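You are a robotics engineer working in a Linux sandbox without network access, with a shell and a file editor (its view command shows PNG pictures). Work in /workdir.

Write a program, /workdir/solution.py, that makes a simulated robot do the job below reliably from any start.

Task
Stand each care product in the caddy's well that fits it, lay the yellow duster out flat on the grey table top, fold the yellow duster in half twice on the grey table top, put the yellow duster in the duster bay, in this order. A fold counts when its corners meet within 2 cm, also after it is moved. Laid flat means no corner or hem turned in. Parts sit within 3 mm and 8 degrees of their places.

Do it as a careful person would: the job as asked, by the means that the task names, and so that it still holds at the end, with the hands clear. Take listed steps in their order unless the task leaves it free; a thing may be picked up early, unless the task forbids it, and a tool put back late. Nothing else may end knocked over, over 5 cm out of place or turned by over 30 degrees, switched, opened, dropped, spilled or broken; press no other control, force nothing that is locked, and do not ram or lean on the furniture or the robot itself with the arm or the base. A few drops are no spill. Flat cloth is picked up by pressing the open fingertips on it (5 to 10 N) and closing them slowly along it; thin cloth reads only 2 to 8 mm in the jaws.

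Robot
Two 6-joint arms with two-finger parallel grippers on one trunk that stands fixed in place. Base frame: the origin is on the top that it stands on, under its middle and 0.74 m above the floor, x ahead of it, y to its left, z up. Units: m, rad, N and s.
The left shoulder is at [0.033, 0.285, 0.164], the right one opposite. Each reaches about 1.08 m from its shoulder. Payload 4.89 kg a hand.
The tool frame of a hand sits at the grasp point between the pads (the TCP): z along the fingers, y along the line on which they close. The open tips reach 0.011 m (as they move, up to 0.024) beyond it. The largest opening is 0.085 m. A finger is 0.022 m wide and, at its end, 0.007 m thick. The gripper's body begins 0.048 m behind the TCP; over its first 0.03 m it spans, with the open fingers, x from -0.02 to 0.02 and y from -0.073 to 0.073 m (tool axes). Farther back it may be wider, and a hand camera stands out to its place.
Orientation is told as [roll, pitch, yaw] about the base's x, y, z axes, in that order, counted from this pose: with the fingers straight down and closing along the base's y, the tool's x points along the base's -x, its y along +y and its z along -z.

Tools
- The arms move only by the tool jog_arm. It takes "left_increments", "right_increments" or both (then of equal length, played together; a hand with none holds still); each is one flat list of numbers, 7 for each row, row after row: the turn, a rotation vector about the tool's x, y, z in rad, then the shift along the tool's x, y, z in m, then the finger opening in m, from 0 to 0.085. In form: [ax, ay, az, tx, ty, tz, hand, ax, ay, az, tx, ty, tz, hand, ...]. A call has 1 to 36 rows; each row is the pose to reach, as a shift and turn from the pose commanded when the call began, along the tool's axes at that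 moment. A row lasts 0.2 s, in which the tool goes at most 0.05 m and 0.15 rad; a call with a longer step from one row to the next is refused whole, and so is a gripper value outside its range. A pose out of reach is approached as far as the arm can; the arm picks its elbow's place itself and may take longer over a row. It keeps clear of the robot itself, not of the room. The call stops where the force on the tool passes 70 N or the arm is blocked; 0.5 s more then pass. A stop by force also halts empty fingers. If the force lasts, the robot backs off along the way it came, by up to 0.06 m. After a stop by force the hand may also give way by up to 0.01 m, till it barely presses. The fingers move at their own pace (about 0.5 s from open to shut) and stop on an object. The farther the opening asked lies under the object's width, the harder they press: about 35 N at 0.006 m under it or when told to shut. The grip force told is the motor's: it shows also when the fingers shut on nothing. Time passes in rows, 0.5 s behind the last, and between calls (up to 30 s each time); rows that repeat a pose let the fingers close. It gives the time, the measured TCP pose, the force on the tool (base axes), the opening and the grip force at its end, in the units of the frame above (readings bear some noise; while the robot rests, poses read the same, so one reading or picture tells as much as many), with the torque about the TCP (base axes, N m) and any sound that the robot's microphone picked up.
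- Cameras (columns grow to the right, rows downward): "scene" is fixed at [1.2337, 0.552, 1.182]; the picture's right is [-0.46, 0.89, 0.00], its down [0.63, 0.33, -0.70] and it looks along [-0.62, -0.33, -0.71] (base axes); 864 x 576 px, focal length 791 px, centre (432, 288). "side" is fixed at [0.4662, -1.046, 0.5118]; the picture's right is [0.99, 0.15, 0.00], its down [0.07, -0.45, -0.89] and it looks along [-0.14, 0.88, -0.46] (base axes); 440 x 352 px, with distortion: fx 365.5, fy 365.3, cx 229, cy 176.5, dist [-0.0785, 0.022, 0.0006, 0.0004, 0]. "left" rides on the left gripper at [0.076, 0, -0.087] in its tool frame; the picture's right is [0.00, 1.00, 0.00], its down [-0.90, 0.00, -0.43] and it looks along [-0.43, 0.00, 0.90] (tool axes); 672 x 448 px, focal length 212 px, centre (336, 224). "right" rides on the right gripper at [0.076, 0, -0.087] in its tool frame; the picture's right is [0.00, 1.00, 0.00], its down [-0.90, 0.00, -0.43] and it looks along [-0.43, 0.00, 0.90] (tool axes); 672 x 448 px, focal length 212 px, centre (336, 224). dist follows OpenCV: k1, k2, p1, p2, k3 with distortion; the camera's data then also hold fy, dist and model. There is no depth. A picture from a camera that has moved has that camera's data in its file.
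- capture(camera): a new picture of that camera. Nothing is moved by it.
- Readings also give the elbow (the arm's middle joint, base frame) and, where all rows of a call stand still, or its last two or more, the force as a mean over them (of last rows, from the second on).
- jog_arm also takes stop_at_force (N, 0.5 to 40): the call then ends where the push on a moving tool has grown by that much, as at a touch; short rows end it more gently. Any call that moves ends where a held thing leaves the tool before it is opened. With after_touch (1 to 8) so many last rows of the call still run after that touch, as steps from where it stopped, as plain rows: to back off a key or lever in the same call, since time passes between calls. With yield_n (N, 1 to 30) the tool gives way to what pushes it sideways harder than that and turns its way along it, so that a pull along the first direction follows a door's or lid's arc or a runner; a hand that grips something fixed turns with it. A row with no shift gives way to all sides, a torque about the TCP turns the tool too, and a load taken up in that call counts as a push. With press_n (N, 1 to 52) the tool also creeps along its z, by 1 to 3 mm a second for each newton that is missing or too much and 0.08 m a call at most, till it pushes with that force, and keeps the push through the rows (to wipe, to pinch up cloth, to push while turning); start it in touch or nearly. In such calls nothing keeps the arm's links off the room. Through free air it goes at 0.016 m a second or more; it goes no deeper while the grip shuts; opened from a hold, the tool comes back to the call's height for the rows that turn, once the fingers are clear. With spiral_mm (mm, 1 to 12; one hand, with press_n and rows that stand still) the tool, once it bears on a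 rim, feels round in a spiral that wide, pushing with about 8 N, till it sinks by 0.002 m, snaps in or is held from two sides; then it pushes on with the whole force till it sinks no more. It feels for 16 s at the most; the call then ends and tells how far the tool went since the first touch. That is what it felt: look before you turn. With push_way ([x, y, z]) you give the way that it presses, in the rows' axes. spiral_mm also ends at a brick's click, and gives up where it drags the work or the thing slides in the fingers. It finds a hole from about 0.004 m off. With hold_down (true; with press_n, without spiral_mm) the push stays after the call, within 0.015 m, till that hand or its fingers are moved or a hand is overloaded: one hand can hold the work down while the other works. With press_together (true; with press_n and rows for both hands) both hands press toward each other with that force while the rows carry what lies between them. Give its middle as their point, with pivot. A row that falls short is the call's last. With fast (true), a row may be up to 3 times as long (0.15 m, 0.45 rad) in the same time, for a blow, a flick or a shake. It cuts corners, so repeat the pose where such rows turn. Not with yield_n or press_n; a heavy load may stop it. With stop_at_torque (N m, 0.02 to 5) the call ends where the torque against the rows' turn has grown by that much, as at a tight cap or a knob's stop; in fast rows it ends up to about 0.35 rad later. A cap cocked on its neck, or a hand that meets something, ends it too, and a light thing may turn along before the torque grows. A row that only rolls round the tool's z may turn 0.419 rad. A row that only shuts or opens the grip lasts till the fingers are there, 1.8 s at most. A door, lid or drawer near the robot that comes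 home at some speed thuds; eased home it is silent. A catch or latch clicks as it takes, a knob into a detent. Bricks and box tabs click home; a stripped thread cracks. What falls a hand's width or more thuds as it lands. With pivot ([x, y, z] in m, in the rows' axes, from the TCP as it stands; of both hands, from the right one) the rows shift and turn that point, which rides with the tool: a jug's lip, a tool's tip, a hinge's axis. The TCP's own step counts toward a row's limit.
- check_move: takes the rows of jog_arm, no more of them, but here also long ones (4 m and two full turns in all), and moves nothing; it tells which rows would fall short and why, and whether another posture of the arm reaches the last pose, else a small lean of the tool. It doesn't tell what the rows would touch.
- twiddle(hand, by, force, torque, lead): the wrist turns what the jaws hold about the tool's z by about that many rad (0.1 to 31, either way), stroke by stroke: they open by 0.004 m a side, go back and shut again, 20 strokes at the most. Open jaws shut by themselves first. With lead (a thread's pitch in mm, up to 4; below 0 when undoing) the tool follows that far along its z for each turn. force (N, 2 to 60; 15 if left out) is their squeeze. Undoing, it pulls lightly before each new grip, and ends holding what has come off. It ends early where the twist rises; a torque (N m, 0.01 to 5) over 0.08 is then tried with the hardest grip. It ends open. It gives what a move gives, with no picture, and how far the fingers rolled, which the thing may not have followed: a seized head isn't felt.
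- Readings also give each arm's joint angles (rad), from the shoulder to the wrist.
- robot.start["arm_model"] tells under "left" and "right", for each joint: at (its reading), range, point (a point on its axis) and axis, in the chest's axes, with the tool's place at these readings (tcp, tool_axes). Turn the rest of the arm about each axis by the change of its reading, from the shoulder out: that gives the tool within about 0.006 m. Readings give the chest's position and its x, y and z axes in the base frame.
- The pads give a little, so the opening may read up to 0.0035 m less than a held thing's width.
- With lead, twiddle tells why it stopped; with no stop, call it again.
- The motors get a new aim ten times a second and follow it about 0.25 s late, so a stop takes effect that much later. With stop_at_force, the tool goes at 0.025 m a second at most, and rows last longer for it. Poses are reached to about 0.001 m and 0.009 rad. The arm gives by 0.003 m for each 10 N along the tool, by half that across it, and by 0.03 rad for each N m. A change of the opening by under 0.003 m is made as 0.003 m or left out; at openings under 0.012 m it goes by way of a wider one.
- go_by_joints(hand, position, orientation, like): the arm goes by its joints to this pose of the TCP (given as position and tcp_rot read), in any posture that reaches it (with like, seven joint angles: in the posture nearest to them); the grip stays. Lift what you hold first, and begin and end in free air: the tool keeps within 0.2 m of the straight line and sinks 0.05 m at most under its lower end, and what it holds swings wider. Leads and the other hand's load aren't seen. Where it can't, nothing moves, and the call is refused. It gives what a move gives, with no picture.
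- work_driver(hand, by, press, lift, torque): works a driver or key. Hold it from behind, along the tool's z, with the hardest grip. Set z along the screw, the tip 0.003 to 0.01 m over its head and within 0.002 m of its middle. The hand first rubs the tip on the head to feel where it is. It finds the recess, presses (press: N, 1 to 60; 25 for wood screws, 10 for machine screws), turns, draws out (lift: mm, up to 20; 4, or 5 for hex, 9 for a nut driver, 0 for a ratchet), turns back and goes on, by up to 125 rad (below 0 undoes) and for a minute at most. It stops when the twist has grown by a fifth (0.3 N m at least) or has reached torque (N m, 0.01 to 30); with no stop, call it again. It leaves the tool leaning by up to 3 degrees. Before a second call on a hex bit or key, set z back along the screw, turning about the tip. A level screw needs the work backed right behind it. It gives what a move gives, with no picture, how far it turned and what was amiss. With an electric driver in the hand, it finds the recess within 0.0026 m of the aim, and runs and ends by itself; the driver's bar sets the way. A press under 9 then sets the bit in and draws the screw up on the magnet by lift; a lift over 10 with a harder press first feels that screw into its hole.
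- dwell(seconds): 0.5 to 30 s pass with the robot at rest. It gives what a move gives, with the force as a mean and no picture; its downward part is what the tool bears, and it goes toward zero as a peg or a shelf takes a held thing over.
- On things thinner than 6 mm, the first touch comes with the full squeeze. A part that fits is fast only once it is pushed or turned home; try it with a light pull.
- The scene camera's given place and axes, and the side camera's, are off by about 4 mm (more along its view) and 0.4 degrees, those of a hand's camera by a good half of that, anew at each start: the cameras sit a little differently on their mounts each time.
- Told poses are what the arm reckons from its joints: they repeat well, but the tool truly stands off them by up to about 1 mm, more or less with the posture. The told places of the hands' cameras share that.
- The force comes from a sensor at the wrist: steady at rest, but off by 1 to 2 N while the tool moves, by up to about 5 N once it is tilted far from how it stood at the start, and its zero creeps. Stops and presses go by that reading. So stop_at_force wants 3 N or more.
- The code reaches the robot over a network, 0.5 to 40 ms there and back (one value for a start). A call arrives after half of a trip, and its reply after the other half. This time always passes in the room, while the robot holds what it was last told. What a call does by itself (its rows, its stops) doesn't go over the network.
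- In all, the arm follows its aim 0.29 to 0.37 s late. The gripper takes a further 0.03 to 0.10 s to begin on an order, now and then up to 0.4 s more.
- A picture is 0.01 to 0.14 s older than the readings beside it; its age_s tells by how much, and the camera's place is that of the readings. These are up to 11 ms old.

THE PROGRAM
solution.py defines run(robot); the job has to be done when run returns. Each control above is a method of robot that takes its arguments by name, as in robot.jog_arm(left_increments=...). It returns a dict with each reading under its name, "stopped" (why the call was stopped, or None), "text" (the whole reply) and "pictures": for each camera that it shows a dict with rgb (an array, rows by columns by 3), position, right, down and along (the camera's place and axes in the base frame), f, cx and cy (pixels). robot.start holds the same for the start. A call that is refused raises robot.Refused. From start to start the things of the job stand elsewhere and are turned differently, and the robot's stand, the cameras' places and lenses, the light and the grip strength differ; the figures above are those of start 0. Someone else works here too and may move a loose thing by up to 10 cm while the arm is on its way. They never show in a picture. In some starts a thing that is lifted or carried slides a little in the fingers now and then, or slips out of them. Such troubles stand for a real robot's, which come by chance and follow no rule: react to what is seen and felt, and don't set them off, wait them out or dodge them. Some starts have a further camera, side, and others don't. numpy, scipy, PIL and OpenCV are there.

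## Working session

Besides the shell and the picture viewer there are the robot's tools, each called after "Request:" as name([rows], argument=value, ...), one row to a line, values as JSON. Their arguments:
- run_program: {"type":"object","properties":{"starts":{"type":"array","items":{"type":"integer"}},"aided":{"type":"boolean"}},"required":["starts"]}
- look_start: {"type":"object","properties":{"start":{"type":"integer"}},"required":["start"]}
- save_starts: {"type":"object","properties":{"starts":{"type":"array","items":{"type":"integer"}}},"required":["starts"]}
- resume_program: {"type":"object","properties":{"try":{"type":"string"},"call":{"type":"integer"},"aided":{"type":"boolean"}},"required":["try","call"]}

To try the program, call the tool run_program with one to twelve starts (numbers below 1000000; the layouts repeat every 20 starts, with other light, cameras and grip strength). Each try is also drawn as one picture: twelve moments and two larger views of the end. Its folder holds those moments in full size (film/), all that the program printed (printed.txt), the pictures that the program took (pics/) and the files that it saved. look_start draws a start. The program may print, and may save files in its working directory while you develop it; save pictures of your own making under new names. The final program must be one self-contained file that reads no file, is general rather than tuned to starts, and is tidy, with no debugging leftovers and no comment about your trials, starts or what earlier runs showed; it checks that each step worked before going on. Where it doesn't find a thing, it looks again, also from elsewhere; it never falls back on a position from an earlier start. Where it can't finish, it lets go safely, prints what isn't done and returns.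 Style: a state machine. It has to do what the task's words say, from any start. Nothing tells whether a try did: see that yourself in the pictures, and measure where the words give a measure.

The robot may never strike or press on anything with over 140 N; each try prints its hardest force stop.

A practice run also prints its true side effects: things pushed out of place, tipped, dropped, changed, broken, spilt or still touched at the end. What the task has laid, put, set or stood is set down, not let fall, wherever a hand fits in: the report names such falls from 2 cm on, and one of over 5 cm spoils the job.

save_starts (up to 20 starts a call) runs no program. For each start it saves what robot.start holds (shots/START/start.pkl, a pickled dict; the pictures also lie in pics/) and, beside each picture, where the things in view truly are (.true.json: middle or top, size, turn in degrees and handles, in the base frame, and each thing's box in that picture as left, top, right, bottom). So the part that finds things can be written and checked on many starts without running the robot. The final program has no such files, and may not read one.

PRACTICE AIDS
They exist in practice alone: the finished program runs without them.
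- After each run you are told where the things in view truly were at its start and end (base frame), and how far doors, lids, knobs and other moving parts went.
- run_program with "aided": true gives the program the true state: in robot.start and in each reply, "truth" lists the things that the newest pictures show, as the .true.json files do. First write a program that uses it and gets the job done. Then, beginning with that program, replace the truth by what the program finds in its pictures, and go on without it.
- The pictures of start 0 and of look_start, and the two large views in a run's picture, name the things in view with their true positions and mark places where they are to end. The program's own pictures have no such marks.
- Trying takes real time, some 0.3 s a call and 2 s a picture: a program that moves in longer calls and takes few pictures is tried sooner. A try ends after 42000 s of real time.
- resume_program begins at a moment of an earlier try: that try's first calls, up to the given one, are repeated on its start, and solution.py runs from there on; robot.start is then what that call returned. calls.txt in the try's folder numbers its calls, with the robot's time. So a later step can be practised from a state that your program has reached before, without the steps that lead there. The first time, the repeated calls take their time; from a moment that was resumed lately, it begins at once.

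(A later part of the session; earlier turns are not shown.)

Request:
run_program(starts=[22,23,24,27,28,30,33,36,26,29,31,38], aided=true)

```text
start 22: the program ran to its end; ended at 381 s after 214 calls; force stops 0; side effects: none; picture: runs/083_start22/film.png
truly, at the start (base frame, m): oak oil bottle middle [0.52, -0.145, 0.053], turned 140.0 degrees; touch-up paint pot middle [0.353, -0.387, 0.03], turned -45.0 degrees; wax brush middle [0.181, -0.35, 0.053], turned 73.0 degrees; scratch pen middle [0.292, -0.212, 0.038], turned 110.0 degrees; beeswax tin middle [0.474, -0.289, 0.022], turned -105.0 degrees; glue bottle middle [0.452, -0.472, 0.044], turned -3.0 degrees; wax filler stick middle [0.33, -0.12, 0.03], turned -78.0 degrees; yellow duster middle [0.399, -0.011, 0.019], its own corners [[0.429, -0.122, 0.001], [0.403, 0.028, 0.001], [0.437, 0.101, 0.001], [0.483, -0.059, 0.002]], 28% lying open; grey table top top [0.25, 0.0, 0.0], turned 90.0 degrees; duster bay top [0.442, 0.33, 0.006], turned 90.0 degrees; oak caddy middle [0.385, 0.33, 0.017], turned 90.0 degrees
truly, at the end (base frame, m): oak oil bottle middle [0.25, 0.25, 0.059], turned 142.0 degrees; touch-up paint pot middle [0.254, 0.408, 0.036], turned -44.0 degrees; wax brush middle [0.243, 0.306, 0.059], turned 73.0 degrees; scratch pen middle [0.242, 0.35, 0.044], turned 95.0 degrees; beeswax tin middle [0.302, 0.331, 0.028], turned -120.0 degrees; glue bottle middle [0.311, 0.256, 0.05], turned 177.0 degrees; wax filler stick middle [0.312, 0.405, 0.036], turned -90.0 degrees; yellow duster middle [0.509, 0.001, -0.011], its own corners [[0.357, -0.161, 0.001], [0.355, 0.163, 0.001], [0.6, 0.163, -0.08], [0.596, -0.156, -0.079]], 76% lying open; grey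 table top top [0.25, 0.0, 0.0], turned 90.0 degrees; duster bay top [0.442, 0.33, 0.006], turned 90.0 degrees; oak caddy middle [0.385, 0.33, 0.017], turned 90.0 degrees
The duster does not lie true, so it is opened again.
Not done: the duster is not folded and in its bay

start 23: the program ran to its end; ended at 546 s after 287 calls; force stops 1, the hardest at 76 N; side effects: none; picture: runs/083_start23/film.png
truly, at the start (base frame, m): oak oil bottle middle [0.379, -0.195, 0.053], turned -4.0 degrees; touch-up paint pot middle [0.477, -0.459, 0.03], turned 64.0 degrees; wax brush middle [0.227, -0.355, 0.053], turned 107.0 degrees; scratch pen middle [0.273, -0.273, 0.038], turned 93.0 degrees; beeswax tin middle [0.149, -0.294, 0.022], turned 131.0 degrees; glue bottle middle [0.485, -0.157, 0.044], turned 122.0 degrees; wax filler stick middle [0.553, -0.228, 0.03], turned 60.0 degrees; yellow duster middle [0.306, 0.008, 0.018], its own corners [[0.319, -0.091, 0.001], [0.281, 0.02, 0.001], [0.327, 0.134, 0.001], [0.37, -0.049, 0.001]], 30% lying open; grey table top top [0.25, 0.0, 0.0], turned 90.0 degrees; duster bay top [0.442, 0.33, 0.006], turned 90.0 degrees; oak caddy middle [0.385, 0.33, 0.017], turned 90.0 degrees
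truly, at the end (base frame, m): oak oil bottle middle [0.251, 0.249, 0.059], turned -5.0 degrees; touch-up paint pot middle [0.254, 0.408, 0.036], turned 63.0 degrees; wax brush middle [0.243, 0.304, 0.059], turned 48.0 degrees; scratch pen middle [0.243, 0.35, 0.044], turned -57.0 degrees; beeswax tin middle [0.303, 0.33, 0.028], turned 71.0 degrees; glue bottle middle [0.311, 0.256, 0.05], turned 122.0 degrees; wax filler stick middle [0.313, 0.405, 0.036], turned 90.0 degrees; yellow duster middle [0.443, 0.337, 0.011], its own corners [[0.519, 0.26, 0.009], [0.519, 0.266, 0.012], [0.531, 0.268, 0.007], [0.529, 0.266, 0.008]], 26% lying open; grey table top top [0.25, 0.0, 0.0], turned 90.0 degrees; duster bay top [0.442, 0.33, 0.006], turned 90.0 degrees
spread: stopped in row 4 (right hand): the held thing left the tool; the commanded pose is now the measured one
fold: the fingers have met the table's edge
Done.

start 24: the program ran to its end; ended at 524 s after 282 calls; force stops 0; side effects: none; picture: runs/083_start24/film.png
truly, at the start (base frame, m): oak oil bottle middle [0.12, -0.176, 0.053], turned -69.0 degrees; touch-up paint pot middle [0.313, -0.306, 0.03], turned 118.0 degrees; wax brush middle [0.2, -0.114, 0.053], turned 82.0 degrees; scratch pen middle [0.252, -0.201, 0.038], turned 115.0 degrees; beeswax tin middle [0.453, -0.138, 0.022], turned -169.0 degrees; glue bottle middle [0.37, -0.071, 0.044], turned 171.0 degrees; wax filler stick middle [0.487, -0.249, 0.03], turned 126.0 degrees; yellow duster middle [0.343, 0.08, 0.019], its own corners [[0.348, -0.016, 0.001], [0.3, 0.112, 0.004], [0.386, 0.199, 0.001], [0.392, 0.011, 0.001]], 28% lying open; grey table top top [0.25, 0.1, 0.0], turned 90.0 degrees; duster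 bay top [0.442, 0.43, 0.006], turned 90.0 degrees; oak caddy middle [0.385, 0.43, 0.017], turned 90.0 degrees
truly, at the end (base frame, m): oak oil bottle middle [0.25, 0.351, 0.059], turned -78.0 degrees; touch-up paint pot middle [0.254, 0.508, 0.036], turned 88.0 degrees; wax brush middle [0.243, 0.406, 0.059], turned -157.0 degrees; scratch pen middle [0.242, 0.45, 0.044], turned 160.0 degrees; beeswax tin middle [0.302, 0.431, 0.028], turned -169.0 degrees; glue bottle middle [0.311, 0.357, 0.05], turned 170.0 degrees; wax filler stick middle [0.312, 0.505, 0.036], turned 90.0 degrees; yellow duster middle [0.446, 0.428, 0.01], its own corners [[0.523, 0.351, 0.008], [0.528, 0.355, 0.007], [0.531, 0.361, 0.007], [0.52, 0.357, 0.013]], 27% lying open; grey table top top [0.25, 0.1, 0.0], turned 90.0 degrees; duster bay top [0.442, 0.43, 0.006], turned 90.0 degrees; oak caddy middle [0.385, 0.43, 0.017], turned 90.0 degrees
pick: the oil bottle is not between the fingers
spread: the duster was not pinched
Done.

start 27: the program ran to its end; ended at 492 s after 261 calls; force stops 0; side effects: none; picture: runs/083_start27/film.png
truly, at the start (base frame, m): oak oil bottle middle [0.534, -0.342, 0.053], turned -108.0 degrees; touch-up paint pot middle [0.529, -0.129, 0.03], turned 91.0 degrees; wax brush middle [0.289, -0.342, 0.053], turned 95.0 degrees; scratch pen middle [0.342, -0.212, 0.038], turned 80.0 degrees; beeswax tin middle [0.393, -0.397, 0.022], turned -108.0 degrees; glue bottle middle [0.159, -0.162, 0.044], turned -103.0 degrees; wax filler stick middle [0.478, -0.252, 0.03], turned 88.0 degrees; yellow duster middle [0.376, -0.032, 0.017], its own corners [[0.438, -0.113, 0.001], [0.354, -0.036, 0.001], [0.34, 0.099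, 0.001], [0.479, -0.043, 0.001]], 30% lying open; grey table top top [0.25, 0.0, 0.0], turned 90.0 degrees; duster bay top [0.442, 0.33, 0.006], turned 90.0 degrees; oak caddy middle [0.385, 0.33, 0.017], turned 90.0 degrees
truly, at the end (base frame, m): oak oil bottle middle [0.25, 0.249, 0.059], turned -94.0 degrees; touch-up paint pot middle [0.254, 0.407, 0.036], turned 91.0 degrees; wax brush middle [0.242, 0.306, 0.059], turned 5.0 degrees; scratch pen middle [0.242, 0.349, 0.044], turned 154.0 degrees; beeswax tin middle [0.301, 0.33, 0.028], turned -123.0 degrees; glue bottle middle [0.311, 0.256, 0.05], turned 78.0 degrees; wax filler stick middle [0.311, 0.405, 0.036], turned 90.0 degrees; yellow duster middle [0.445, 0.329, 0.011], its own corners [[0.52, 0.251, 0.011], [0.522, 0.255, 0.012], [0.529, 0.255, 0.017], [0.525, 0.255, 0.007]], 26% lying open; grey table top top [0.25, 0.0, 0.0], turned 90.0 degrees; duster bay top [0.442, 0.33, 0.006], turned 90.0 degrees; oak caddy middle [0.385, 0.33, 0.017], turned 90.0 degrees
Done.

start 28: the program ran to its end; ended at 420 s after 226 calls; force stops 0; side effects: none; picture: runs/083_start28/film.png
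truly, at the start (base frame, m): oak oil bottle middle [0.321, -0.401, 0.053], turned 15.0 degrees; touch-up paint pot middle [0.511, -0.334, 0.03], turned 162.0 degrees; wax brush middle [0.264, -0.372, 0.053], turned 51.0 degrees; scratch pen middle [0.239, -0.312, 0.038], turned 74.0 degrees; beeswax tin middle [0.543, -0.213, 0.022], turned -133.0 degrees; glue bottle middle [0.409, -0.283, 0.044], turned 17.0 degrees; wax filler stick middle [0.476, -0.119, 0.03], turned -71.0 degrees; yellow duster middle [0.407, 0.006, 0.016], its own corners [[0.422, -0.107, 0.001], [0.354, 0.022, 0.001], [0.417, 0.135, 0.001], [0.462, -0.026, 0.001]], 32% lying open; grey table top top [0.25, 0.0, 0.0], turned 90.0 degrees; duster bay top [0.442, 0.33, 0.006], turned 90.0 degrees; oak caddy middle [0.385, 0.33, 0.017], turned 90.0 degrees
truly, at the end (base frame, m): oak oil bottle middle [0.25, 0.25, 0.059], turned 15.0 degrees; touch-up paint pot middle [0.255, 0.407, 0.036], turned 147.0 degrees; wax brush middle [0.243, 0.306, 0.059], turned -21.0 degrees; scratch pen middle [0.243, 0.349, 0.044], turned -70.0 degrees; beeswax tin middle [0.302, 0.331, 0.028], turned -146.0 degrees; glue bottle middle [0.31, 0.256, 0.05], turned 14.0 degrees; wax filler stick middle [0.312, 0.404, 0.036], turned -90.0 degrees; yellow duster middle [0.498, 0.021, -0.005], its own corners [[0.314, -0.112, 0.001], [0.374, 0.209, 0.001], [0.597, 0.147, -0.082], [0.622, -0.163, -0.02]], 86% lying open; grey table top top [0.25, 0.0, 0.0], turned 90.0 degrees; duster bay top [0.442, 0.33, 0.006], turned 90.0 degrees; oak caddy middle [0.385, 0.33, 0.017], turned 90.0 degrees
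The duster does not lie true, so it is opened again.
Not done: the duster is not folded and in its bay

start 30: the program ran to its end; ended at 402 s after 226 calls; force stops 0; side effects: none; picture: runs/083_start30/film.png
truly, at the start (base frame, m): oak oil bottle middle [0.313, -0.079, 0.053], turned -147.0 degrees; touch-up paint pot middle [0.263, -0.335, 0.03], turned 166.0 degrees; wax brush middle [0.225, -0.222, 0.053], turned 124.0 degrees; scratch pen middle [0.24, -0.126, 0.038], turned 97.0 degrees; beeswax tin middle [0.418, -0.107, 0.022], turned 99.0 degrees; glue bottle middle [0.538, -0.092, 0.044], turned 142.0 degrees; wax filler stick middle [0.496, -0.314, 0.03], turned -71.0 degrees; yellow duster middle [0.436, 0.143, 0.02], its own corners [[0.462, 0.054, 0.001], [0.422, 0.156, 0.004], [0.444, 0.268, 0.001], [0.536, 0.12, 0.001]], 30% lying open; grey table top top [0.25, 0.1, 0.0], turned 90.0 degrees; duster bay top [0.442, 0.43, 0.006], turned 90.0 degrees; oak caddy middle [0.385, 0.43, 0.017], turned 90.0 degrees
truly, at the end (base frame, m): oak oil bottle middle [0.251, 0.351, 0.059], turned 94.0 degrees; touch-up paint pot middle [0.254, 0.508, 0.036], turned 168.0 degrees; wax brush middle [0.244, 0.404, 0.059], turned -102.0 degrees; scratch pen middle [0.242, 0.45, 0.044], turned 83.0 degrees; beeswax tin middle [0.302, 0.43, 0.028], turned 100.0 degrees; glue bottle middle [0.312, 0.356, 0.05], turned 143.0 degrees; wax filler stick middle [0.312, 0.504, 0.036], turned -90.0 degrees; yellow duster middle [0.502, 0.007, -0.007], its own corners [[0.343, -0.143, 0.009], [0.354, 0.175, 0.005], [0.605, 0.163, -0.072], [0.6, -0.16, -0.063]], 82% lying open; grey table top top [0.25, 0.1, 0.0], turned 90.0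 degrees; duster bay top [0.442, 0.43, 0.006], turned 90.0 degrees; oak caddy middle [0.385, 0.43, 0.017], turned 90.0 degrees
The duster does not lie true, so it is opened again.
Not done: the duster is not folded and in its bay

start 33: the program ran to its end; ended at 498 s after 266 calls; force stops 0; side effects: none; picture: runs/083_start33/film.png
truly, at the start (base frame, m): oak oil bottle middle [0.45, -0.144, 0.053], turned 63.0 degrees; touch-up paint pot middle [0.298, -0.186, 0.03], turned -7.0 degrees; wax brush middle [0.219, -0.37, 0.053], turned 121.0 degrees; scratch pen middle [0.227, -0.236, 0.038], turned 80.0 degrees; beeswax tin middle [0.449, -0.329, 0.022], turned 71.0 degrees; glue bottle middle [0.534, -0.36, 0.044], turned -49.0 degrees; wax filler stick middle [0.555, -0.307, 0.03], turned -142.0 degrees; yellow duster middle [0.356, 0.015, 0.018], its own corners [[0.384, -0.077, 0.001], [0.356, 0.025, 0.001], [0.381, 0.134, 0.001], [0.471, 0.012, 0.001]], 30% lying open; grey table top top [0.25, 0.0, 0.0], turned 90.0 degrees; duster bay top [0.442, 0.33, 0.006], turned 90.0 degrees; oak caddy middle [0.385, 0.33, 0.017], turned 90.0 degrees
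truly, at the end (base frame, m): oak oil bottle middle [0.251, 0.25, 0.059], turned 62.0 degrees; touch-up paint pot middle [0.255, 0.407, 0.036], turned -11.0 degrees; wax brush middle [0.243, 0.304, 0.059], turned 66.0 degrees; scratch pen middle [0.243, 0.349, 0.044], turned 64.0 degrees; beeswax tin middle [0.302, 0.331, 0.028], turned 57.0 degrees; glue bottle middle [0.311, 0.256, 0.05], turned 131.0 degrees; wax filler stick middle [0.313, 0.405, 0.036], turned 180.0 degrees; yellow duster middle [0.437, 0.328, 0.011], its own corners [[0.355, 0.255, 0.011], [0.359, 0.255, 0.009], [0.349, 0.259, 0.011], [0.354, 0.258, 0.017]], 26% lying open; grey table top top [0.25, 0.0, 0.0], turned 90.0 degrees; duster bay top [0.442, 0.33, 0.006], turned 90.0 degrees; oak caddy middle [0.385, 0.33, 0.017], turned 90.0 degrees
Done.

start 36: the program ran to its end; ended at 566 s after 294 calls; force stops 0; side effects: none; picture: runs/083_start36/film.png
truly, at the start (base frame, m): oak oil bottle middle [0.168, -0.282, 0.053], turned -76.0 degrees; touch-up paint pot middle [0.536, -0.166, 0.03], turned 78.0 degrees; wax brush middle [0.193, -0.218, 0.053], turned 53.0 degrees; scratch pen middle [0.253, -0.19, 0.038], turned 95.0 degrees; beeswax tin middle [0.468, -0.281, 0.022], turned -153.0 degrees; glue bottle middle [0.359, -0.309, 0.044], turned 138.0 degrees; wax filler stick middle [0.245, -0.041, 0.03], turned 121.0 degrees; yellow duster middle [0.318, 0.05, 0.017], its own corners [[0.357, -0.031, 0.001], [0.28, 0.048, 0.001], [0.311, 0.173, 0.001], [0.422, 0.023, 0.001]], 32% lying open; grey table top top [0.25, 0.1, 0.0], turned 90.0 degrees; duster bay top [0.442, 0.43, 0.006], turned 90.0 degrees; oak caddy middle [0.385, 0.43, 0.017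], turned 90.0 degrees
truly, at the end (base frame, m): oak oil bottle middle [0.249, 0.35, 0.059], turned -18.0 degrees; touch-up paint pot middle [0.253, 0.507, 0.036], turned 79.0 degrees; wax brush middle [0.242, 0.404, 0.059], turned -170.0 degrees; scratch pen middle [0.241, 0.449, 0.044], turned 65.0 degrees; beeswax tin middle [0.3, 0.429, 0.028], turned -150.0 degrees; glue bottle middle [0.309, 0.356, 0.05], turned 138.0 degrees; wax filler stick middle [0.31, 0.505, 0.036], turned 90.0 degrees; yellow duster middle [0.438, 0.416, 0.011], its own corners [[0.366, 0.327, 0.019], [0.369, 0.355, 0.013], [0.382, 0.327, 0.024], [0.373, 0.327, 0.022]], 27% lying open; grey table top top [0.25, 0.1, 0.0], turned 90.0 degrees; duster bay top [0.44, 0.431, 0.006], turned 90.0 degrees; oak caddy middle [0.383, 0.43, 0.017], turned 90.0 degrees
stow: the fingers have met the table's edge
slide: the duster cannot be reached
slide: the duster cannot be reached
slide: the duster cannot be reached
The duster does not lie true, so it is opened again.
Not done: the duster is not folded and in its bay

start 26: the program ran to its end; ended at 637 s after 65 calls; force stops 0; side effects: none; picture: runs/083_start26/film.png
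truly, at the start (base frame, m): oak oil bottle middle [0.445, -0.329, 0.053], turned -136.0 degrees; touch-up paint pot middle [0.146, -0.545, 0.03], turned 138.0 degrees; wax brush middle [0.313, -0.429, 0.053], turned 87.0 degrees; scratch pen middle [0.32, -0.254, 0.038], turned 112.0 degrees; beeswax tin middle [0.476, -0.518, 0.022], turned -129.0 degrees; glue bottle middle [0.461, -0.42, 0.044], turned -55.0 degrees; wax filler stick middle [0.262, -0.314, 0.03], turned -49.0 degrees; yellow duster middle [0.331, -0.073, 0.017], its own corners [[0.364, -0.161, 0.001], [0.283, -0.088, 0.001], [0.336, 0.046, 0.001], [0.436, -0.114, 0.001]], 33% lying open; grey table top top [0.25, -0.1, 0.0], turned 90.0 degrees; duster bay top [0.442, 0.23, 0.006], turned 90.0 degrees; oak caddy middle [0.385, 0.23, 0.017], turned 90.0 degrees
truly, at the end (base frame, m): oak oil bottle middle [0.445, -0.329, 0.053], turned -136.0 degrees; touch-up paint pot middle [0.146, -0.545, 0.03], turned 138.0 degrees; wax brush middle [0.313, -0.429, 0.053], turned 87.0 degrees; scratch pen middle [0.32, -0.254, 0.038], turned 112.0 degrees; beeswax tin middle [0.476, -0.518, 0.022], turned -129.0 degrees; glue bottle middle [0.461, -0.42, 0.044], turned -55.0 degrees; wax filler stick middle [0.262, -0.314, 0.03], turned -49.0 degrees; yellow duster middle [0.331, -0.073, 0.017], its own corners [[0.364, -0.161, 0.001], [0.283, -0.088, 0.001], [0.336, 0.046, 0.001], [0.436, -0.114, 0.001]], 33% lying open; grey table top top [0.25, -0.1, 0.0], turned 90.0 degrees; duster bay top [0.442, 0.23, 0.006], turned 90.0 degrees
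Not done: the beeswax tin is not in its well; the paint pot is not in its well; the filler stick is not in its well; the scratch pen is not in its well; the glue bottle is not in its well; the oil bottle is not in its well; the wax brush is not in its well; the duster is not folded and in its bay

start 29: the program ran to its end; ended at 432 s after 242 calls; force stops 0; side effects: none; picture: runs/083_start29/film.png
truly, at the start (base frame, m): oak oil bottle middle [0.325, -0.1, 0.053], turned -41.0 degrees; touch-up paint pot middle [0.185, -0.28, 0.03], turned -134.0 degrees; wax brush middle [0.305, -0.271, 0.053], turned 70.0 degrees; scratch pen middle [0.29, -0.193, 0.038], turned 112.0 degrees; beeswax tin middle [0.488, -0.211, 0.022], turned 31.0 degrees; glue bottle middle [0.516, -0.354, 0.044], turned 125.0 degrees; wax filler stick middle [0.552, -0.082, 0.03], turned -147.0 degrees; yellow duster middle [0.333, 0.126, 0.017], its own corners [[0.388, 0.047, 0.001], [0.321, 0.132, 0.001], [0.316, 0.247, 0.001], [0.425, 0.115, 0.001]], 28% lying open; grey table top top [0.25, 0.1, 0.0], turned 90.0 degrees; duster bay top [0.442, 0.43, 0.006], turned 90.0 degrees; oak caddy middle [0.385, 0.43, 0.017], turned 90.0 degrees
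truly, at the end (base frame, m): oak oil bottle middle [0.251, 0.35, 0.059], turned -160.0 degrees; touch-up paint pot middle [0.254, 0.508, 0.036], turned 135.0 degrees; wax brush middle [0.243, 0.404, 0.059], turned -140.0 degrees; scratch pen middle [0.242, 0.449, 0.044], turned 83.0 degrees; beeswax tin middle [0.302, 0.43, 0.028], turned 31.0 degrees; glue bottle middle [0.311, 0.356, 0.05], turned 125.0 degrees; wax filler stick middle [0.313, 0.505, 0.036], turned 180.0 degrees; yellow duster middle [0.503, -0.007, -0.008], its own corners [[0.363, -0.18, 0.001], [0.34, 0.141, 0.004], [0.61, 0.166, -0.059], [0.6, -0.157, -0.081]], 83% lying open; grey table top top [0.25, 0.1, 0.0], turned 90.0 degrees; duster bay top [0.442, 0.43, 0.006], turned 90.0 degrees; oak caddy middle [0.385, 0.43, 0.017], turned 90.0 degrees
The duster does not lie true, so it is opened again.
Not done: the duster is not folded and in its bay

start 31: the program ran to its end; ended at 417 s after 231 calls; force stops 0; side effects: none; picture: runs/083_start31/film.png
truly, at the start (base frame, m): oak oil bottle middle [0.408, -0.476, 0.053], turned -52.0 degrees; touch-up paint pot middle [0.288, -0.262, 0.03], turned 153.0 degrees; wax brush middle [0.268, -0.381, 0.053], turned 59.0 degrees; scratch pen middle [0.197, -0.365, 0.038], turned 81.0 degrees; beeswax tin middle [0.411, -0.15, 0.022], turned -136.0 degrees; glue bottle middle [0.449, -0.316, 0.044], turned -154.0 degrees; wax filler stick middle [0.404, -0.218, 0.03], turned 101.0 degrees; yellow duster middle [0.258, -0.029, 0.017], its own corners [[0.294, -0.12, 0.001], [0.226, -0.026, 0.001], [0.251, 0.09, 0.001], [0.367, -0.067, 0.001]], 32% lying open; duster bay top [0.392, 0.28, 0.006], turned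 90.0 degrees
truly, at the end (base frame, m): oak oil bottle middle [0.201, 0.199, 0.059], turned 26.0 degrees; touch-up paint pot middle [0.204, 0.357, 0.036], turned 137.0 degrees; wax brush middle [0.193, 0.255, 0.059], turned -18.0 degrees; scratch pen middle [0.193, 0.299, 0.044], turned -25.0 degrees; beeswax tin middle [0.252, 0.28, 0.028], turned -167.0 degrees; glue bottle middle [0.261, 0.205, 0.05], turned -151.0 degrees; wax filler stick middle [0.264, 0.354, 0.036], turned -90.0 degrees; yellow duster middle [0.46, -0.032, -0.011], its own corners [[0.31, -0.195, 0.005], [0.307, 0.129, 0.007], [0.561, 0.127, -0.081], [0.547, -0.189, -0.079]], 78% lying open; duster bay top [0.392, 0.28, 0.006], turned 90.0 degrees
The duster does not lie true, so it is opened again.
Not done: the duster is not folded and in its bay

start 38: the program ran to its end; ended at 494 s after 274 calls; force stops 0; side effects: none; picture: runs/083_start38/film.png
truly, at the start (base frame, m): oak oil bottle middle [0.455, -0.296, 0.053], turned 176.0 degrees; touch-up paint pot middle [0.52, -0.148, 0.03], turned 91.0 degrees; wax brush middle [0.386, -0.236, 0.053], turned 85.0 degrees; scratch pen middle [0.329, -0.204, 0.038], turned 87.0 degrees; beeswax tin middle [0.136, -0.256, 0.022], turned -92.0 degrees; glue bottle middle [0.525, -0.308, 0.044], turned -10.0 degrees; wax filler stick middle [0.375, -0.068, 0.03], turned 142.0 degrees; yellow duster middle [0.398, 0.078, 0.018], its own corners [[0.409, -0.013, 0.001], [0.384, 0.092, 0.001], [0.439, 0.183, 0.001], [0.5, 0.025, 0.003]], 33% lying open; grey table top top [0.25, 0.1, 0.0], turned 90.0 degrees; duster bay top [0.442, 0.43, 0.006], turned 90.0 degrees; oak caddy middle [0.385, 0.43, 0.017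], turned 90.0 degrees
truly, at the end (base frame, m): oak oil bottle middle [0.25, 0.349, 0.059], turned -33.0 degrees; touch-up paint pot middle [0.255, 0.507, 0.036], turned 93.0 degrees; wax brush middle [0.244, 0.405, 0.059], turned -173.0 degrees; scratch pen middle [0.242, 0.45, 0.044], turned 67.0 degrees; beeswax tin middle [0.303, 0.43, 0.028], turned 162.0 degrees; glue bottle middle [0.311, 0.356, 0.05], turned -11.0 degrees; wax filler stick middle [0.312, 0.504, 0.036], turned 180.0 degrees; yellow duster middle [0.442, 0.434, 0.01], its own corners [[0.525, 0.359, 0.007], [0.525, 0.357, 0.01], [0.513, 0.35, 0.01], [0.518, 0.368, 0.012]], 26% lying open; grey table top top [0.25, 0.1, 0.0], turned 90.0 degrees; duster bay top [0.442, 0.43, 0.006], turned 90.0 degrees; oak caddy middle [0.385, 0.43, 0.017], turned 90.0 degrees
stow: the duster has been moved
Done.
```

```bash
cd /workdir && for s in 22 28 30 29 31 23 24 27 33 36 38; do echo "== $s"; sed -n '/lies_flat 0.0s True/,$p' runs/083_start$s/log.txt | grep -E "RESULT|FOLDED|PRINT|CRASH|STATE (SLIDE|FOLD|STOW)|measure_front" | cut -c1-200; done
```

```text
== 22
[310.0 c175]   measure_front 0.0s 0.601
[310.0 c175] STATE SLIDE
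[324.1 c183] FOLDED? 0 True gap 0 sides [325.0, 314.0, 325.0, 315.0] dent 2 top 0.005 [[294, -160, 1], [295, 164, 1], [615, 162, -13], [620, -161, -5]]
[324.1 c183] STATE SLIDE
[337.7 c190] FOLDED? 0 True gap 0 sides [325.0, 296.0, 324.0, 301.0] dent 3 top 0.005 [[305, -158, 1], [307, 166, 1], [607, 163, -30], [613, -158, -29]]
[337.7 c190] STATE SLIDE
[351.2 c198] FOLDED? 0 False gap 0 sides [324.0, 278.0, 324.0, 284.0] dent 3 top 0.005 [[323, -160, 1], [321, 164, 1], [608, 164, -45], [605, -156, -48]]
[351.2 c198] STATE SLIDE
[364.8 c205] FOLDED? 0 False gap 0 sides [323.0, 261.0, 323.0, 267.0] dent 3 top 0.005 [[340, -161, 1], [338, 163, 1], [602, 164, -63], [602, -157, -64]]
[364.8 c205] STATE SLIDE
[377.4 c212] PRINT The duster does not lie true, so it is opened again.
[381.1 c213] PRINT Not done: the duster is not folded and in its bay
== 28
[342.9 c184]   measure_front 0.0s 0.6005
[342.9 c184] STATE SLIDE
[359.6 c192] FOLDED? 0 True gap 0 sides [333.0, 320.0, 310.0, 324.0] dent 4 top 0.01 [[295, -165, 1], [297, 162, 1], [610, 156, -18], [616, -162, 7]]
[359.6 c192] STATE SLIDE
[374.5 c200] FOLDED? 0 False gap 0 sides [329.0, 321.0, 290.0, 326.0] dent 4 top 0.007 [[298, -157, 1], [311, 170, 1], [601, 155, -30], [617, -162, 4]]
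[374.5 c200] STATE SLIDE
[389.3 c208] FOLDED? 0 False gap 0 sides [321.0, 321.0, 273.0, 330.0] dent 6 top 0.007 [[300, -140, 1], [331, 186, 1], [595, 151, -44], [618, -163, -1]]
[389.3 c208] STATE SLIDE
[402.7 c216] FOLDED? 0 False gap 0 sides [313.0, 323.0, 252.0, 329.0] dent 6 top 0.007 [[304, -126, 1], [350, 198, 1], [595, 150, -59], [620, -163, -9]]
[402.7 c216] STATE SLIDE
[416.0 c224] PRINT The duster does not lie true, so it is opened again.
[419.7 c225] PRINT Not done: the duster is not folded and in its bay
== 30
[327.8 c184]   measure_front 0.0s 0.6025
[327.8 c184] STATE SLIDE
[343.4 c192] FOLDED? 0 True gap 0 sides [323.0, 327.0, 311.0, 322.0] dent 4 top 0.009 [[296, -150, 9], [299, 169, 5], [616, 164, -14], [619, -162, -3]]
[343.4 c192] STATE SLIDE
[357.1 c200] FOLDED? 0 False gap 0 sides [315.0, 328.0, 292.0, 324.0] dent 5 top 0.009 [[302, -144, 9], [311, 176, 5], [609, 165, -32], [622, -161, -8]]
[357.1 c200] STATE SLIDE
[370.9 c208] FOLDED? 0 False gap 0 sides [297.0, 328.0, 281.0, 323.0] dent 3 top 0.009 [[309, -133, 9], [330, 186, 5], [604, 163, -48], [619, -161, -23]]
[370.9 c208] STATE SLIDE
[384.7 c216] FOLDED? 0 False gap 0 sides [280.0, 329.0, 268.0, 322.0] dent 4 top 0.009 [[326, -138, 9], [342, 181, 5], [604, 161, -62], [609, -162, -44]]
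[384.7 c216] STATE SLIDE
[398.4 c224] PRINT The duster does not lie true, so it is opened again.
[402.1 c225] PRINT Not done: the duster is not folded and in its bay
== 29
[357.7 c200]   measure_front 0.0s 0.5995
[357.7 c200] STATE SLIDE
[372.0 c208] FOLDED? 0 True gap 0 sides [313.0, 327.0, 319.0, 326.0] dent 8 top 0.012 [[295, -160, 1], [298, 162, 3], [618, 163, -10], [619, -163, -6]]
[372.0 c208] STATE SLIDE
[385.6 c216] FOLDED? 0 True gap 0 sides [295.0, 326.0, 304.0, 327.0] dent 8 top 0.012 [[308, -164, 1], [306, 158, 4], [620, 163, -22], [610, -162, -31]]
[385.6 c216] STATE SLIDE
[399.2 c224] FOLDED? 0 False gap 0 sides [326.0, 278.0, 327.0, 295.0] dent 7 top 0.012 [[326, -168, 1], [320, 154, 4], [616, 164, -36], [603, -161, -48]]
[399.2 c224] STATE SLIDE
[412.7 c232] FOLDED? 0 False gap 0 sides [325.0, 261.0, 328.0, 285.0] dent 7 top 0.011 [[344, -174, 1], [330, 148, 4], [612, 164, -47], [599, -159, -64]]
[412.7 c232] STATE SLIDE
[428.0 c240] PRINT The duster does not lie true, so it is opened again.
[431.8 c241] PRINT Not done: the duster is not folded and in its bay
== 31
[344.2 c191]   measure_front 0.0s 0.551
[344.2 c191] STATE SLIDE
[359.5 c199] FOLDED? 0 True gap 0 sides [313.0, 322.0, 315.0, 324.0] dent 3 top 0.008 [[246, -188, 5], [247, 135, 7], [569, 129, -10], [569, -190, -6]]
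[359.5 c199] STATE SLIDE
[372.8 c207] FOLDED? 0 True gap 0 sides [296.0, 322.0, 297.0, 325.0] dent 3 top 0.007 [[258, -191, 5], [258, 132, 7], [569, 127, -26], [562, -189, -30]]
[372.8 c207] STATE SLIDE
[388.0 c215] FOLDED? 0 False gap 0 sides [277.0, 324.0, 281.0, 324.0] dent 4 top 0.007 [[274, -191, 5], [276, 133, 7], [561, 128, -47], [555, -189, -48]]
[388.0 c215] STATE SLIDE
[400.7 c222] FOLDED? 0 False gap 0 sides [324.0, 260.0, 323.0, 265.0] dent 4 top 0.007 [[293, -193, 5], [292, 131, 7], [562, 128, -64], [553, -189, -63]]
[400.7 c222] STATE SLIDE
[413.5 c229] PRINT The duster does not lie true, so it is opened again.
[417.0 c230] PRINT Not done: the duster is not folded and in its bay
== 23
[405.6 c212]   measure_front 0.0s 0.6005
[405.6 c212] STATE SLIDE
[419.9 c220] FOLDED? 0 True gap 0 sides [321.0, 328.0, 324.0, 321.0] dent 5 top 0.009 [[621, -163, -1], [298, -163, 9], [297, 156, 3], [620, 161, 2]]
[419.9 c220] STATE FOLD
[427.8 c224] PRINT fold: the fingers have met the table's edge
[435.7 c229] FOLDED? 0 True gap 0 sides [324.0, 327.0, 324.0, 315.0] dent 6 top 0.009 [[620, -163, 0], [299, -162, 9], [300, 158, 3], [623, 160, -3]]
[435.7 c229] STATE FOLD
[445.7 c234] RESULT fold 0 pinched w [1.5, 1.5] [[-5, 0, 16], [0, 0, 0], [0, 0, 0], [-7, 0, 19]]
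[452.3 c239] RESULT fold 0 laid w [1.5, 1.5] [[311, -164, 26], [299, -162, 8], [300, 158, 6], [312, 160, 23]]
[459.4 c243] FOLDED? 1 True gap 7 sides [163.0, 333.0, 161.0, 325.0] dent 5 top 0.015 [[305, -164, 4], [298, -164, 3], [295, 157, 1], [300, 159, 2]]
[459.4 c243] STATE SLIDE
[478.0 c251] FOLDED? 1 True gap 7 sides [326.0, 162.0, 333.0, 161.0] dent 5 top 0.015 [[618, -86, -1], [617, -93, -2], [294, -96, 1], [293, -91, 2]]
[478.0 c251] STATE FOLD
[488.6 c256] RESULT fold 1 pinched w [2.4, 2.4] [[-4, 0, 17], [-5, 0, 15], [1, 1, 0], [0, 0, 0]]
[495.6 c261] RESULT fold 1 laid w [2.4, 2.7] [[300, -85, 25], [301, -92, 25], [294, -96, 1], [292, -91, 2]]
[503.6 c265] FOLDED? 2 True gap 11 sides [166.0, 167.0, 171.0, 159.0] dent 4 top 0.028 [[290, -85, 3], [293, -91, 4], [294, -95, 1], [292, -91, 2]]
[503.6 c265] STATE SLIDE
[517.3 c273] FOLDED? 2 True gap 11 sides [166.0, 168.0, 161.0, 166.0] dent 4 top 0.025 [[453, -47, 4], [457, -53, 4], [457, -57, 1], [455, -53, 2]]
[517.3 c273] STATE STOW
[528.4 c278] RESULT stow 2 pinched w [3.3] [[3, 2, 0], [10, 4, 2], [3, 0, 0], [3, 0, 0]]
[537.3 c281] RESULT stow 2 laid w [3.3] [[519, 260, 9], [519, 266, 12], [530, 268, 7], [529, 266, 8]]
[543.3 c285] FOLDED? 2 True gap 15 sides [157.0, 173.0, 170.0, 159.0] dent 12 top 0.03 [[519, 260, 9], [519, 266, 12], [531, 268, 7], [529, 266, 8]]
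[545.8 c286] PRINT Done.
== 24
[399.4 c217]   measure_front 0.0s 0.5995
[399.4 c217] STATE SLIDE
[413.1 c225] FOLDED? 0 True gap 0 sides [320.0, 319.0, 327.0, 326.0] dent 9 top 0.013 [[620, -160, -5], [615, 163, -4], [301, 154, 13], [302, -155, 11]]
[413.1 c225] STATE FOLD
[424.0 c230] RESULT fold 0 pinched w [2.1, 2.1] [[-6, 1, 20], [-5, 2, 16], [0, 0, 0], [0, 0, 0]]
[430.3 c235] RESULT fold 0 laid w [2.1, 2.1] [[307, -155, 25], [306, 168, 19], [298, 154, 10], [298, -157, 1]]
[437.7 c239] FOLDED? 1 True gap 12 sides [163.0, 333.0, 160.0, 328.0] dent 8 top 0.013 [[299, -157, 7], [301, 166, 7], [297, 155, 9], [299, -159, 1]]
[437.7 c239] STATE SLIDE
[457.0 c247] FOLDED? 1 True gap 13 sides [159.0, 327.0, 162.0, 335.0] dent 5 top 0.012 [[618, -90, 5], [293, -92, 8], [303, -96, 9], [619, -89, -8]]
[457.0 c247] STATE FOLD
[471.8 c252] RESULT fold 1 pinched w [2.7, 2.7] [[-2, 2, 15], [0, 0, 0], [0, 0, 0], [-4, 0, 26]]
[478.1 c257] RESULT fold 1 laid w [2.4, 2.7] [[298, -87, 30], [290, -92, 6], [301, -97, 6], [299, -88, 29]]
[485.7 c261] FOLDED? 2 True gap 16 sides [172.0, 169.0, 161.0, 168.0] dent 6 top 0.02 [[287, -89, 7], [291, -92, 6], [301, -96, 8], [292, -88, 13]]
[485.7 c261] STATE SLIDE
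[498.1 c268] FOLDED? 2 True gap 16 sides [171.0, 169.0, 163.0, 168.0] dent 5 top 0.019 [[450, -48, 7], [453, -51, 7], [464, -56, 8], [455, -47, 13]]
[498.1 c268] STATE STOW
[508.1 c273] RESULT stow 2 pinched w [3.9] [[0, 0, 0], [0, 0, -1], [0, 0, 0], [0, 0, 0]]
[516.8 c276] RESULT stow 2 laid w [3.6] [[523, 351, 9], [528, 355, 7], [531, 361, 7], [520, 356, 12]]
[521.6 c280] FOLDED? 2 True gap 13 sides [165.0, 166.0, 169.0, 167.0] dent 7 top 0.025 [[523, 351, 8], [528, 355, 7], [531, 361, 7], [520, 357, 13]]
[523.6 c281] PRINT Done.
== 27
[357.0 c197]   measure_front 0.0s 0.601
[357.0 c197] STATE SLIDE
[371.6 c204] FOLDED? 0 True gap 0 sides [326.0, 308.0, 324.0, 325.0] dent 6 top 0.007 [[620, 163, -8], [624, -154, -11], [300, -171, 1], [298, 153, 1]]
[371.6 c204] STATE FOLD
[382.0 c209] RESULT fold 0 pinched w [1.6, 1.6] [[-3, -1, 23], [-4, 1, 29], [0, 0, 0], [0, 0, 0]]
[389.4 c214] RESULT fold 0 laid w [1.6, 1.6] [[311, 153, 26], [314, -163, 28], [300, -170, 1], [298, 153, 1]]
[395.8 c218] FOLDED? 1 True gap 12 sides [326.0, 161.0, 333.0, 163.0] dent 4 top 0.013 [[304, 155, 10], [305, -164, 5], [299, -171, 1], [297, 153, 1]]
[395.8 c218] STATE SLIDE
[413.6 c226] FOLDED? 1 True gap 14 sides [164.0, 320.0, 160.0, 331.0] dent 4 top 0.013 [[296, -96, 9], [613, -92, 1], [615, -98, -11], [299, -103, 1]]
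[413.6 c226] STATE FOLD
[429.5 c231] RESULT fold 1 pinched w [2.4, 2.4] [[0, 0, 0], [-3, 0, 12], [-1, 0, 26], [0, 0, 0]]
[435.7 c236] RESULT fold 1 laid w [2.4, 2.4] [[294, -96, 8], [310, -96, 23], [308, -102, 28], [298, -104, 1]]
[442.4 c240] FOLDED? 2 True gap 10 sides [165.0, 165.0, 171.0, 163.0] dent 5 top 0.025 [[295, -96, 7], [302, -98, 7], [300, -104, 10], [298, -104, 1]]
[442.4 c240] STATE SLIDE
[454.6 c247] FOLDED? 2 True gap 11 sides [165.0, 168.0, 165.0, 164.0] dent 4 top 0.026 [[456, -55, 7], [464, -57, 7], [462, -64, 10], [459, -63, 1]]
[454.6 c247] STATE STOW
[475.9 c252] RESULT stow 2 pinched w [3.5] [[0, 0, 0], [-1, 0, 1], [4, -2, 0], [0, 0, 0]]
[484.6 c255] RESULT stow 2 laid w [3.5] [[520, 251, 11], [522, 255, 12], [529, 255, 16], [525, 255, 7]]
[489.4 c259] FOLDED? 2 True gap 12 sides [168.0, 166.0, 166.0, 167.0] dent 5 top 0.032 [[520, 251, 11], [522, 255, 12], [529, 255, 17], [525, 255, 7]]
[491.6 c260] PRINT Done.
== 33
[367.1 c200]   measure_front 0.0s 0.603
[367.1 c200] STATE SLIDE
[382.2 c208] FOLDED? 0 True gap 0 sides [323.0, 321.0, 324.0, 327.0] dent 7 top 0.006 [[614, 163, -8], [623, -160, -1], [296, -168, 6], [293, 156, 5]]
[382.2 c208] STATE FOLD
[391.9 c213] RESULT fold 0 pinched w [1.7, 2.0] [[-3, 2, 18], [-5, 1, 15], [0, 0, 0], [0, 0, 0]]
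[398.6 c218] RESULT fold 0 laid w [1.7, 2.0] [[305, 156, 17], [314, -168, 24], [293, -167, 7], [292, 156, 5]]
[405.3 c222] FOLDED? 1 True gap 13 sides [328.0, 163.0, 331.0, 162.0] dent 3 top 0.017 [[298, 156, 5], [305, -169, 3], [293, -167, 6], [292, 156, 4]]
[405.3 c222] STATE SLIDE
[423.6 c230] FOLDED? 1 True gap 11 sides [163.0, 331.0, 162.0, 328.0] dent 3 top 0.016 [[620, 65, 0], [293, 57, 4], [295, 68, 6], [620, 70, -3]]
[423.6 c230] STATE FOLD
[439.7 c235] RESULT fold 1 pinched w [2.4, 2.4] [[-5, 0, 14], [0, 0, 0], [0, 0, 0], [-6, 1, 15]]
[446.1 c240] RESULT fold 1 laid w [2.7, 2.7] [[303, 60, 24], [291, 57, 3], [293, 69, 5], [304, 66, 24]]
[452.9 c244] FOLDED? 2 True gap 14 sides [159.0, 172.0, 168.0, 166.0] dent 4 top 0.031 [[291, 61, 5], [292, 57, 3], [293, 69, 5], [295, 65, 14]]
[452.9 c244] STATE SLIDE
[466.1 c252] FOLDED? 2 True gap 14 sides [166.0, 163.0, 165.0, 167.0] dent 4 top 0.026 [[453, 90, 5], [453, 87, 3], [455, 99, 5], [458, 95, 14]]
[466.1 c252] STATE STOW
[482.0 c257] RESULT stow 2 pinched w [4.4] [[7, 4, 0], [7, 4, 0], [7, 4, 0], [6, 4, -1]]
[490.7 c260] RESULT stow 2 laid w [4.4] [[355, 255, 11], [359, 255, 9], [349, 258, 11], [354, 258, 18]]
[495.9 c264] FOLDED? 2 True gap 11 sides [171.0, 167.0, 169.0, 164.0] dent 7 top 0.03 [[355, 255, 11], [359, 255, 9], [349, 259, 11], [354, 258, 17]]
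[498.2 c265] PRINT Done.
== 36
[408.9 c216]   measure_front 0.0s 0.6005
[408.9 c216] STATE SLIDE
[423.4 c224] FOLDED? 0 True gap 0 sides [326.0, 326.0, 318.0, 323.0] dent 6 top 0.009 [[291, -156, 1], [298, 168, 9], [615, 165, -12], [617, -160, -2]]
[423.4 c224] STATE FOLD
[432.8 c229] RESULT fold 0 pinched w [1.5, 1.5] [[0, 0, 0], [0, 0, 0], [-2, 0, 25], [-5, 0, 15]]
[439.1 c234] RESULT fold 0 laid w [1.5, 1.5] [[291, -156, 1], [297, 168, 9], [308, 170, 20], [307, -155, 18]]
[446.3 c238] FOLDED? 1 True gap 8 sides [162.0, 332.0, 162.0, 327.0] dent 4 top 0.013 [[291, -156, 1], [296, 169, 9], [301, 170, 8], [298, -156, 5]]
[446.3 c238] STATE SLIDE
[464.2 c245] FOLDED? 1 True gap 9 sides [333.0, 161.0, 325.0, 163.0] dent 4 top 0.013 [[294, 71, 1], [622, 67, -1], [622, 62, -1], [295, 64, 7]]
[464.2 c245] STATE FOLD
[480.3 c250] RESULT fold 1 pinched w [2.5, 2.5] [[0, 0, 0], [-6, 1, 15], [-4, -1, 18], [0, 0, 0]]
[486.6 c255] RESULT fold 1 laid w [2.9, 2.5] [[294, 72, 1], [310, 65, 25], [309, 58, 26], [294, 64, 5]]
[493.4 c259] FOLDED? 2 True gap 17 sides [164.0, 169.0, 163.0, 168.0] dent 8 top 0.023 [[295, 73, 1], [300, 65, 9], [295, 59, 11], [295, 66, 3]]
[493.4 c259] STATE SLIDE
[505.8 c266] FOLDED? 2 True gap 16 sides [168.0, 165.0, 168.0, 165.0] dent 8 top 0.023 [[455, 102, 1], [461, 95, 8], [456, 89, 10], [455, 96, 3]]
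[505.8 c266] STATE STOW
[517.3 c270] PRINT stow: the fingers have met the table's edge
[523.9 c274] FOLDED? 2 True gap 16 sides [163.0, 164.0, 169.0, 163.0] dent 4 top 0.026 [[455, 102, 1], [464, 95, 7], [456, 89, 11], [455, 96, 3]]
[523.9 c274] STATE STOW
[544.6 c279] RESULT stow 2 pinched w [2.9] [[-2, 0, 0], [5, 1, -1], [-2, -1, 0], [-2, -1, 0]]
[553.6 c282] RESULT stow 2 laid w [2.5] [[366, 327, 19], [370, 355, 14], [382, 327, 24], [373, 327, 22]]
[558.1 c286] FOLDED? 2 False gap 33 sides [180.0, 162.0, 184.0, 163.0] dent 8 top 0.032 [[366, 327, 19], [369, 355, 13], [382, 327, 24], [373, 327, 22]]
[558.1 c286] STATE SLIDE
[558.1 c286] PRINT slide: the duster cannot be reached
[560.7 c288] FOLDED? 2 False gap 33 sides [162.0, 184.0, 164.0, 177.0] dent 13 top 0.032 [[366, 327, 19], [369, 355, 13], [382, 327, 24], [373, 327, 22]]
[560.7 c288] STATE SLIDE
[560.7 c288] PRINT slide: the duster cannot be reached
[562.2 c290] FOLDED? 2 False gap 33 sides [177.0, 162.0, 185.0, 164.0] dent 13 top 0.032 [[366, 327, 19], [369, 355, 13], [382, 327, 24], [373, 327, 22]]
[562.2 c290] STATE SLIDE
[562.2 c290] PRINT slide: the duster cannot be reached
[563.7 c292] PRINT The duster does not lie true, so it is opened again.
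[566.0 c293] PRINT Not done: the duster is not folded and in its bay
== 38
[360.4 c204]   measure_front 0.0s 0.6015
[360.4 c204] STATE SLIDE
[376.0 c212] FOLDED? 0 True gap 0 sides [322.0, 322.0, 329.0, 323.0] dent 5 top 0.012 [[295, 156, 1], [620, 163, -8], [619, -164, -5], [293, -162, 2]]
[376.0 c212] STATE FOLD
[385.2 c217] RESULT fold 0 pinched w [2.0, 1.5] [[0, 0, 0], [-5, -1, 22], [-5, 1, 19], [0, 0, 0]]
[391.7 c222] RESULT fold 0 laid w [1.5, 1.5] [[292, 159, 1], [299, 159, 23], [309, -164, 18], [292, -162, 3]]
[398.2 c226] FOLDED? 1 True gap 8 sides [324.0, 163.0, 335.0, 160.0] dent 3 top 0.014 [[293, 161, 1], [292, 160, 7], [300, -164, 2], [292, -163, 2]]
[398.2 c226] STATE SLIDE
[416.1 c234] FOLDED? 1 True gap 8 sides [162.0, 320.0, 162.0, 336.0] dent 2 top 0.013 [[294, -108, 1], [296, -109, 6], [618, -95, -6], [618, -103, -6]]
[416.1 c234] STATE FOLD
[430.6 c239] RESULT fold 1 pinched w [2.4, 2.4] [[0, 0, 0], [0, 0, 0], [-1, 1, 23], [-4, 1, 19]]
[436.9 c244] RESULT fold 1 laid w [2.9, 2.9] [[292, -107, 1], [294, -109, 7], [303, -99, 26], [304, -106, 25]]
[443.6 c248] FOLDED? 2 True gap 11 sides [166.0, 164.0, 169.0, 161.0] dent 4 top 0.018 [[292, -107, 1], [295, -109, 4], [290, -100, 4], [297, -107, 9]]
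[443.6 c248] STATE SLIDE
[455.8 c255] FOLDED? 2 True gap 11 sides [163.0, 169.0, 165.0, 165.0] dent 4 top 0.018 [[458, -59, 1], [460, -61, 4], [455, -51, 4], [462, -58, 8]]
[455.8 c255] STATE STOW
[460.8 c257] PRINT stow: the duster has been moved
[467.1 c260] FOLDED? 2 True gap 11 sides [163.0, 169.0, 164.0, 165.0] dent 4 top 0.018 [[458, -59, 1], [460, -61, 4], [455, -51, 4], [462, -58, 8]]
[467.1 c260] STATE STOW
[478.2 c265] RESULT stow 2 pinched w [3.3] [[2, 0, 0], [3, 0, 0], [3, 1, 0], [15, 1, -1]]
[487.1 c268] RESULT stow 2 laid w [3.3] [[525, 359, 7], [525, 357, 10], [513, 350, 10], [518, 368, 13]]
[491.6 c272] FOLDED? 2 True gap 19 sides [160.0, 171.0, 171.0, 158.0] dent 10 top 0.024 [[525, 359, 7], [525, 357, 10], [513, 350, 10], [518, 368, 12]]
[493.7 c273] PRINT Done.
```

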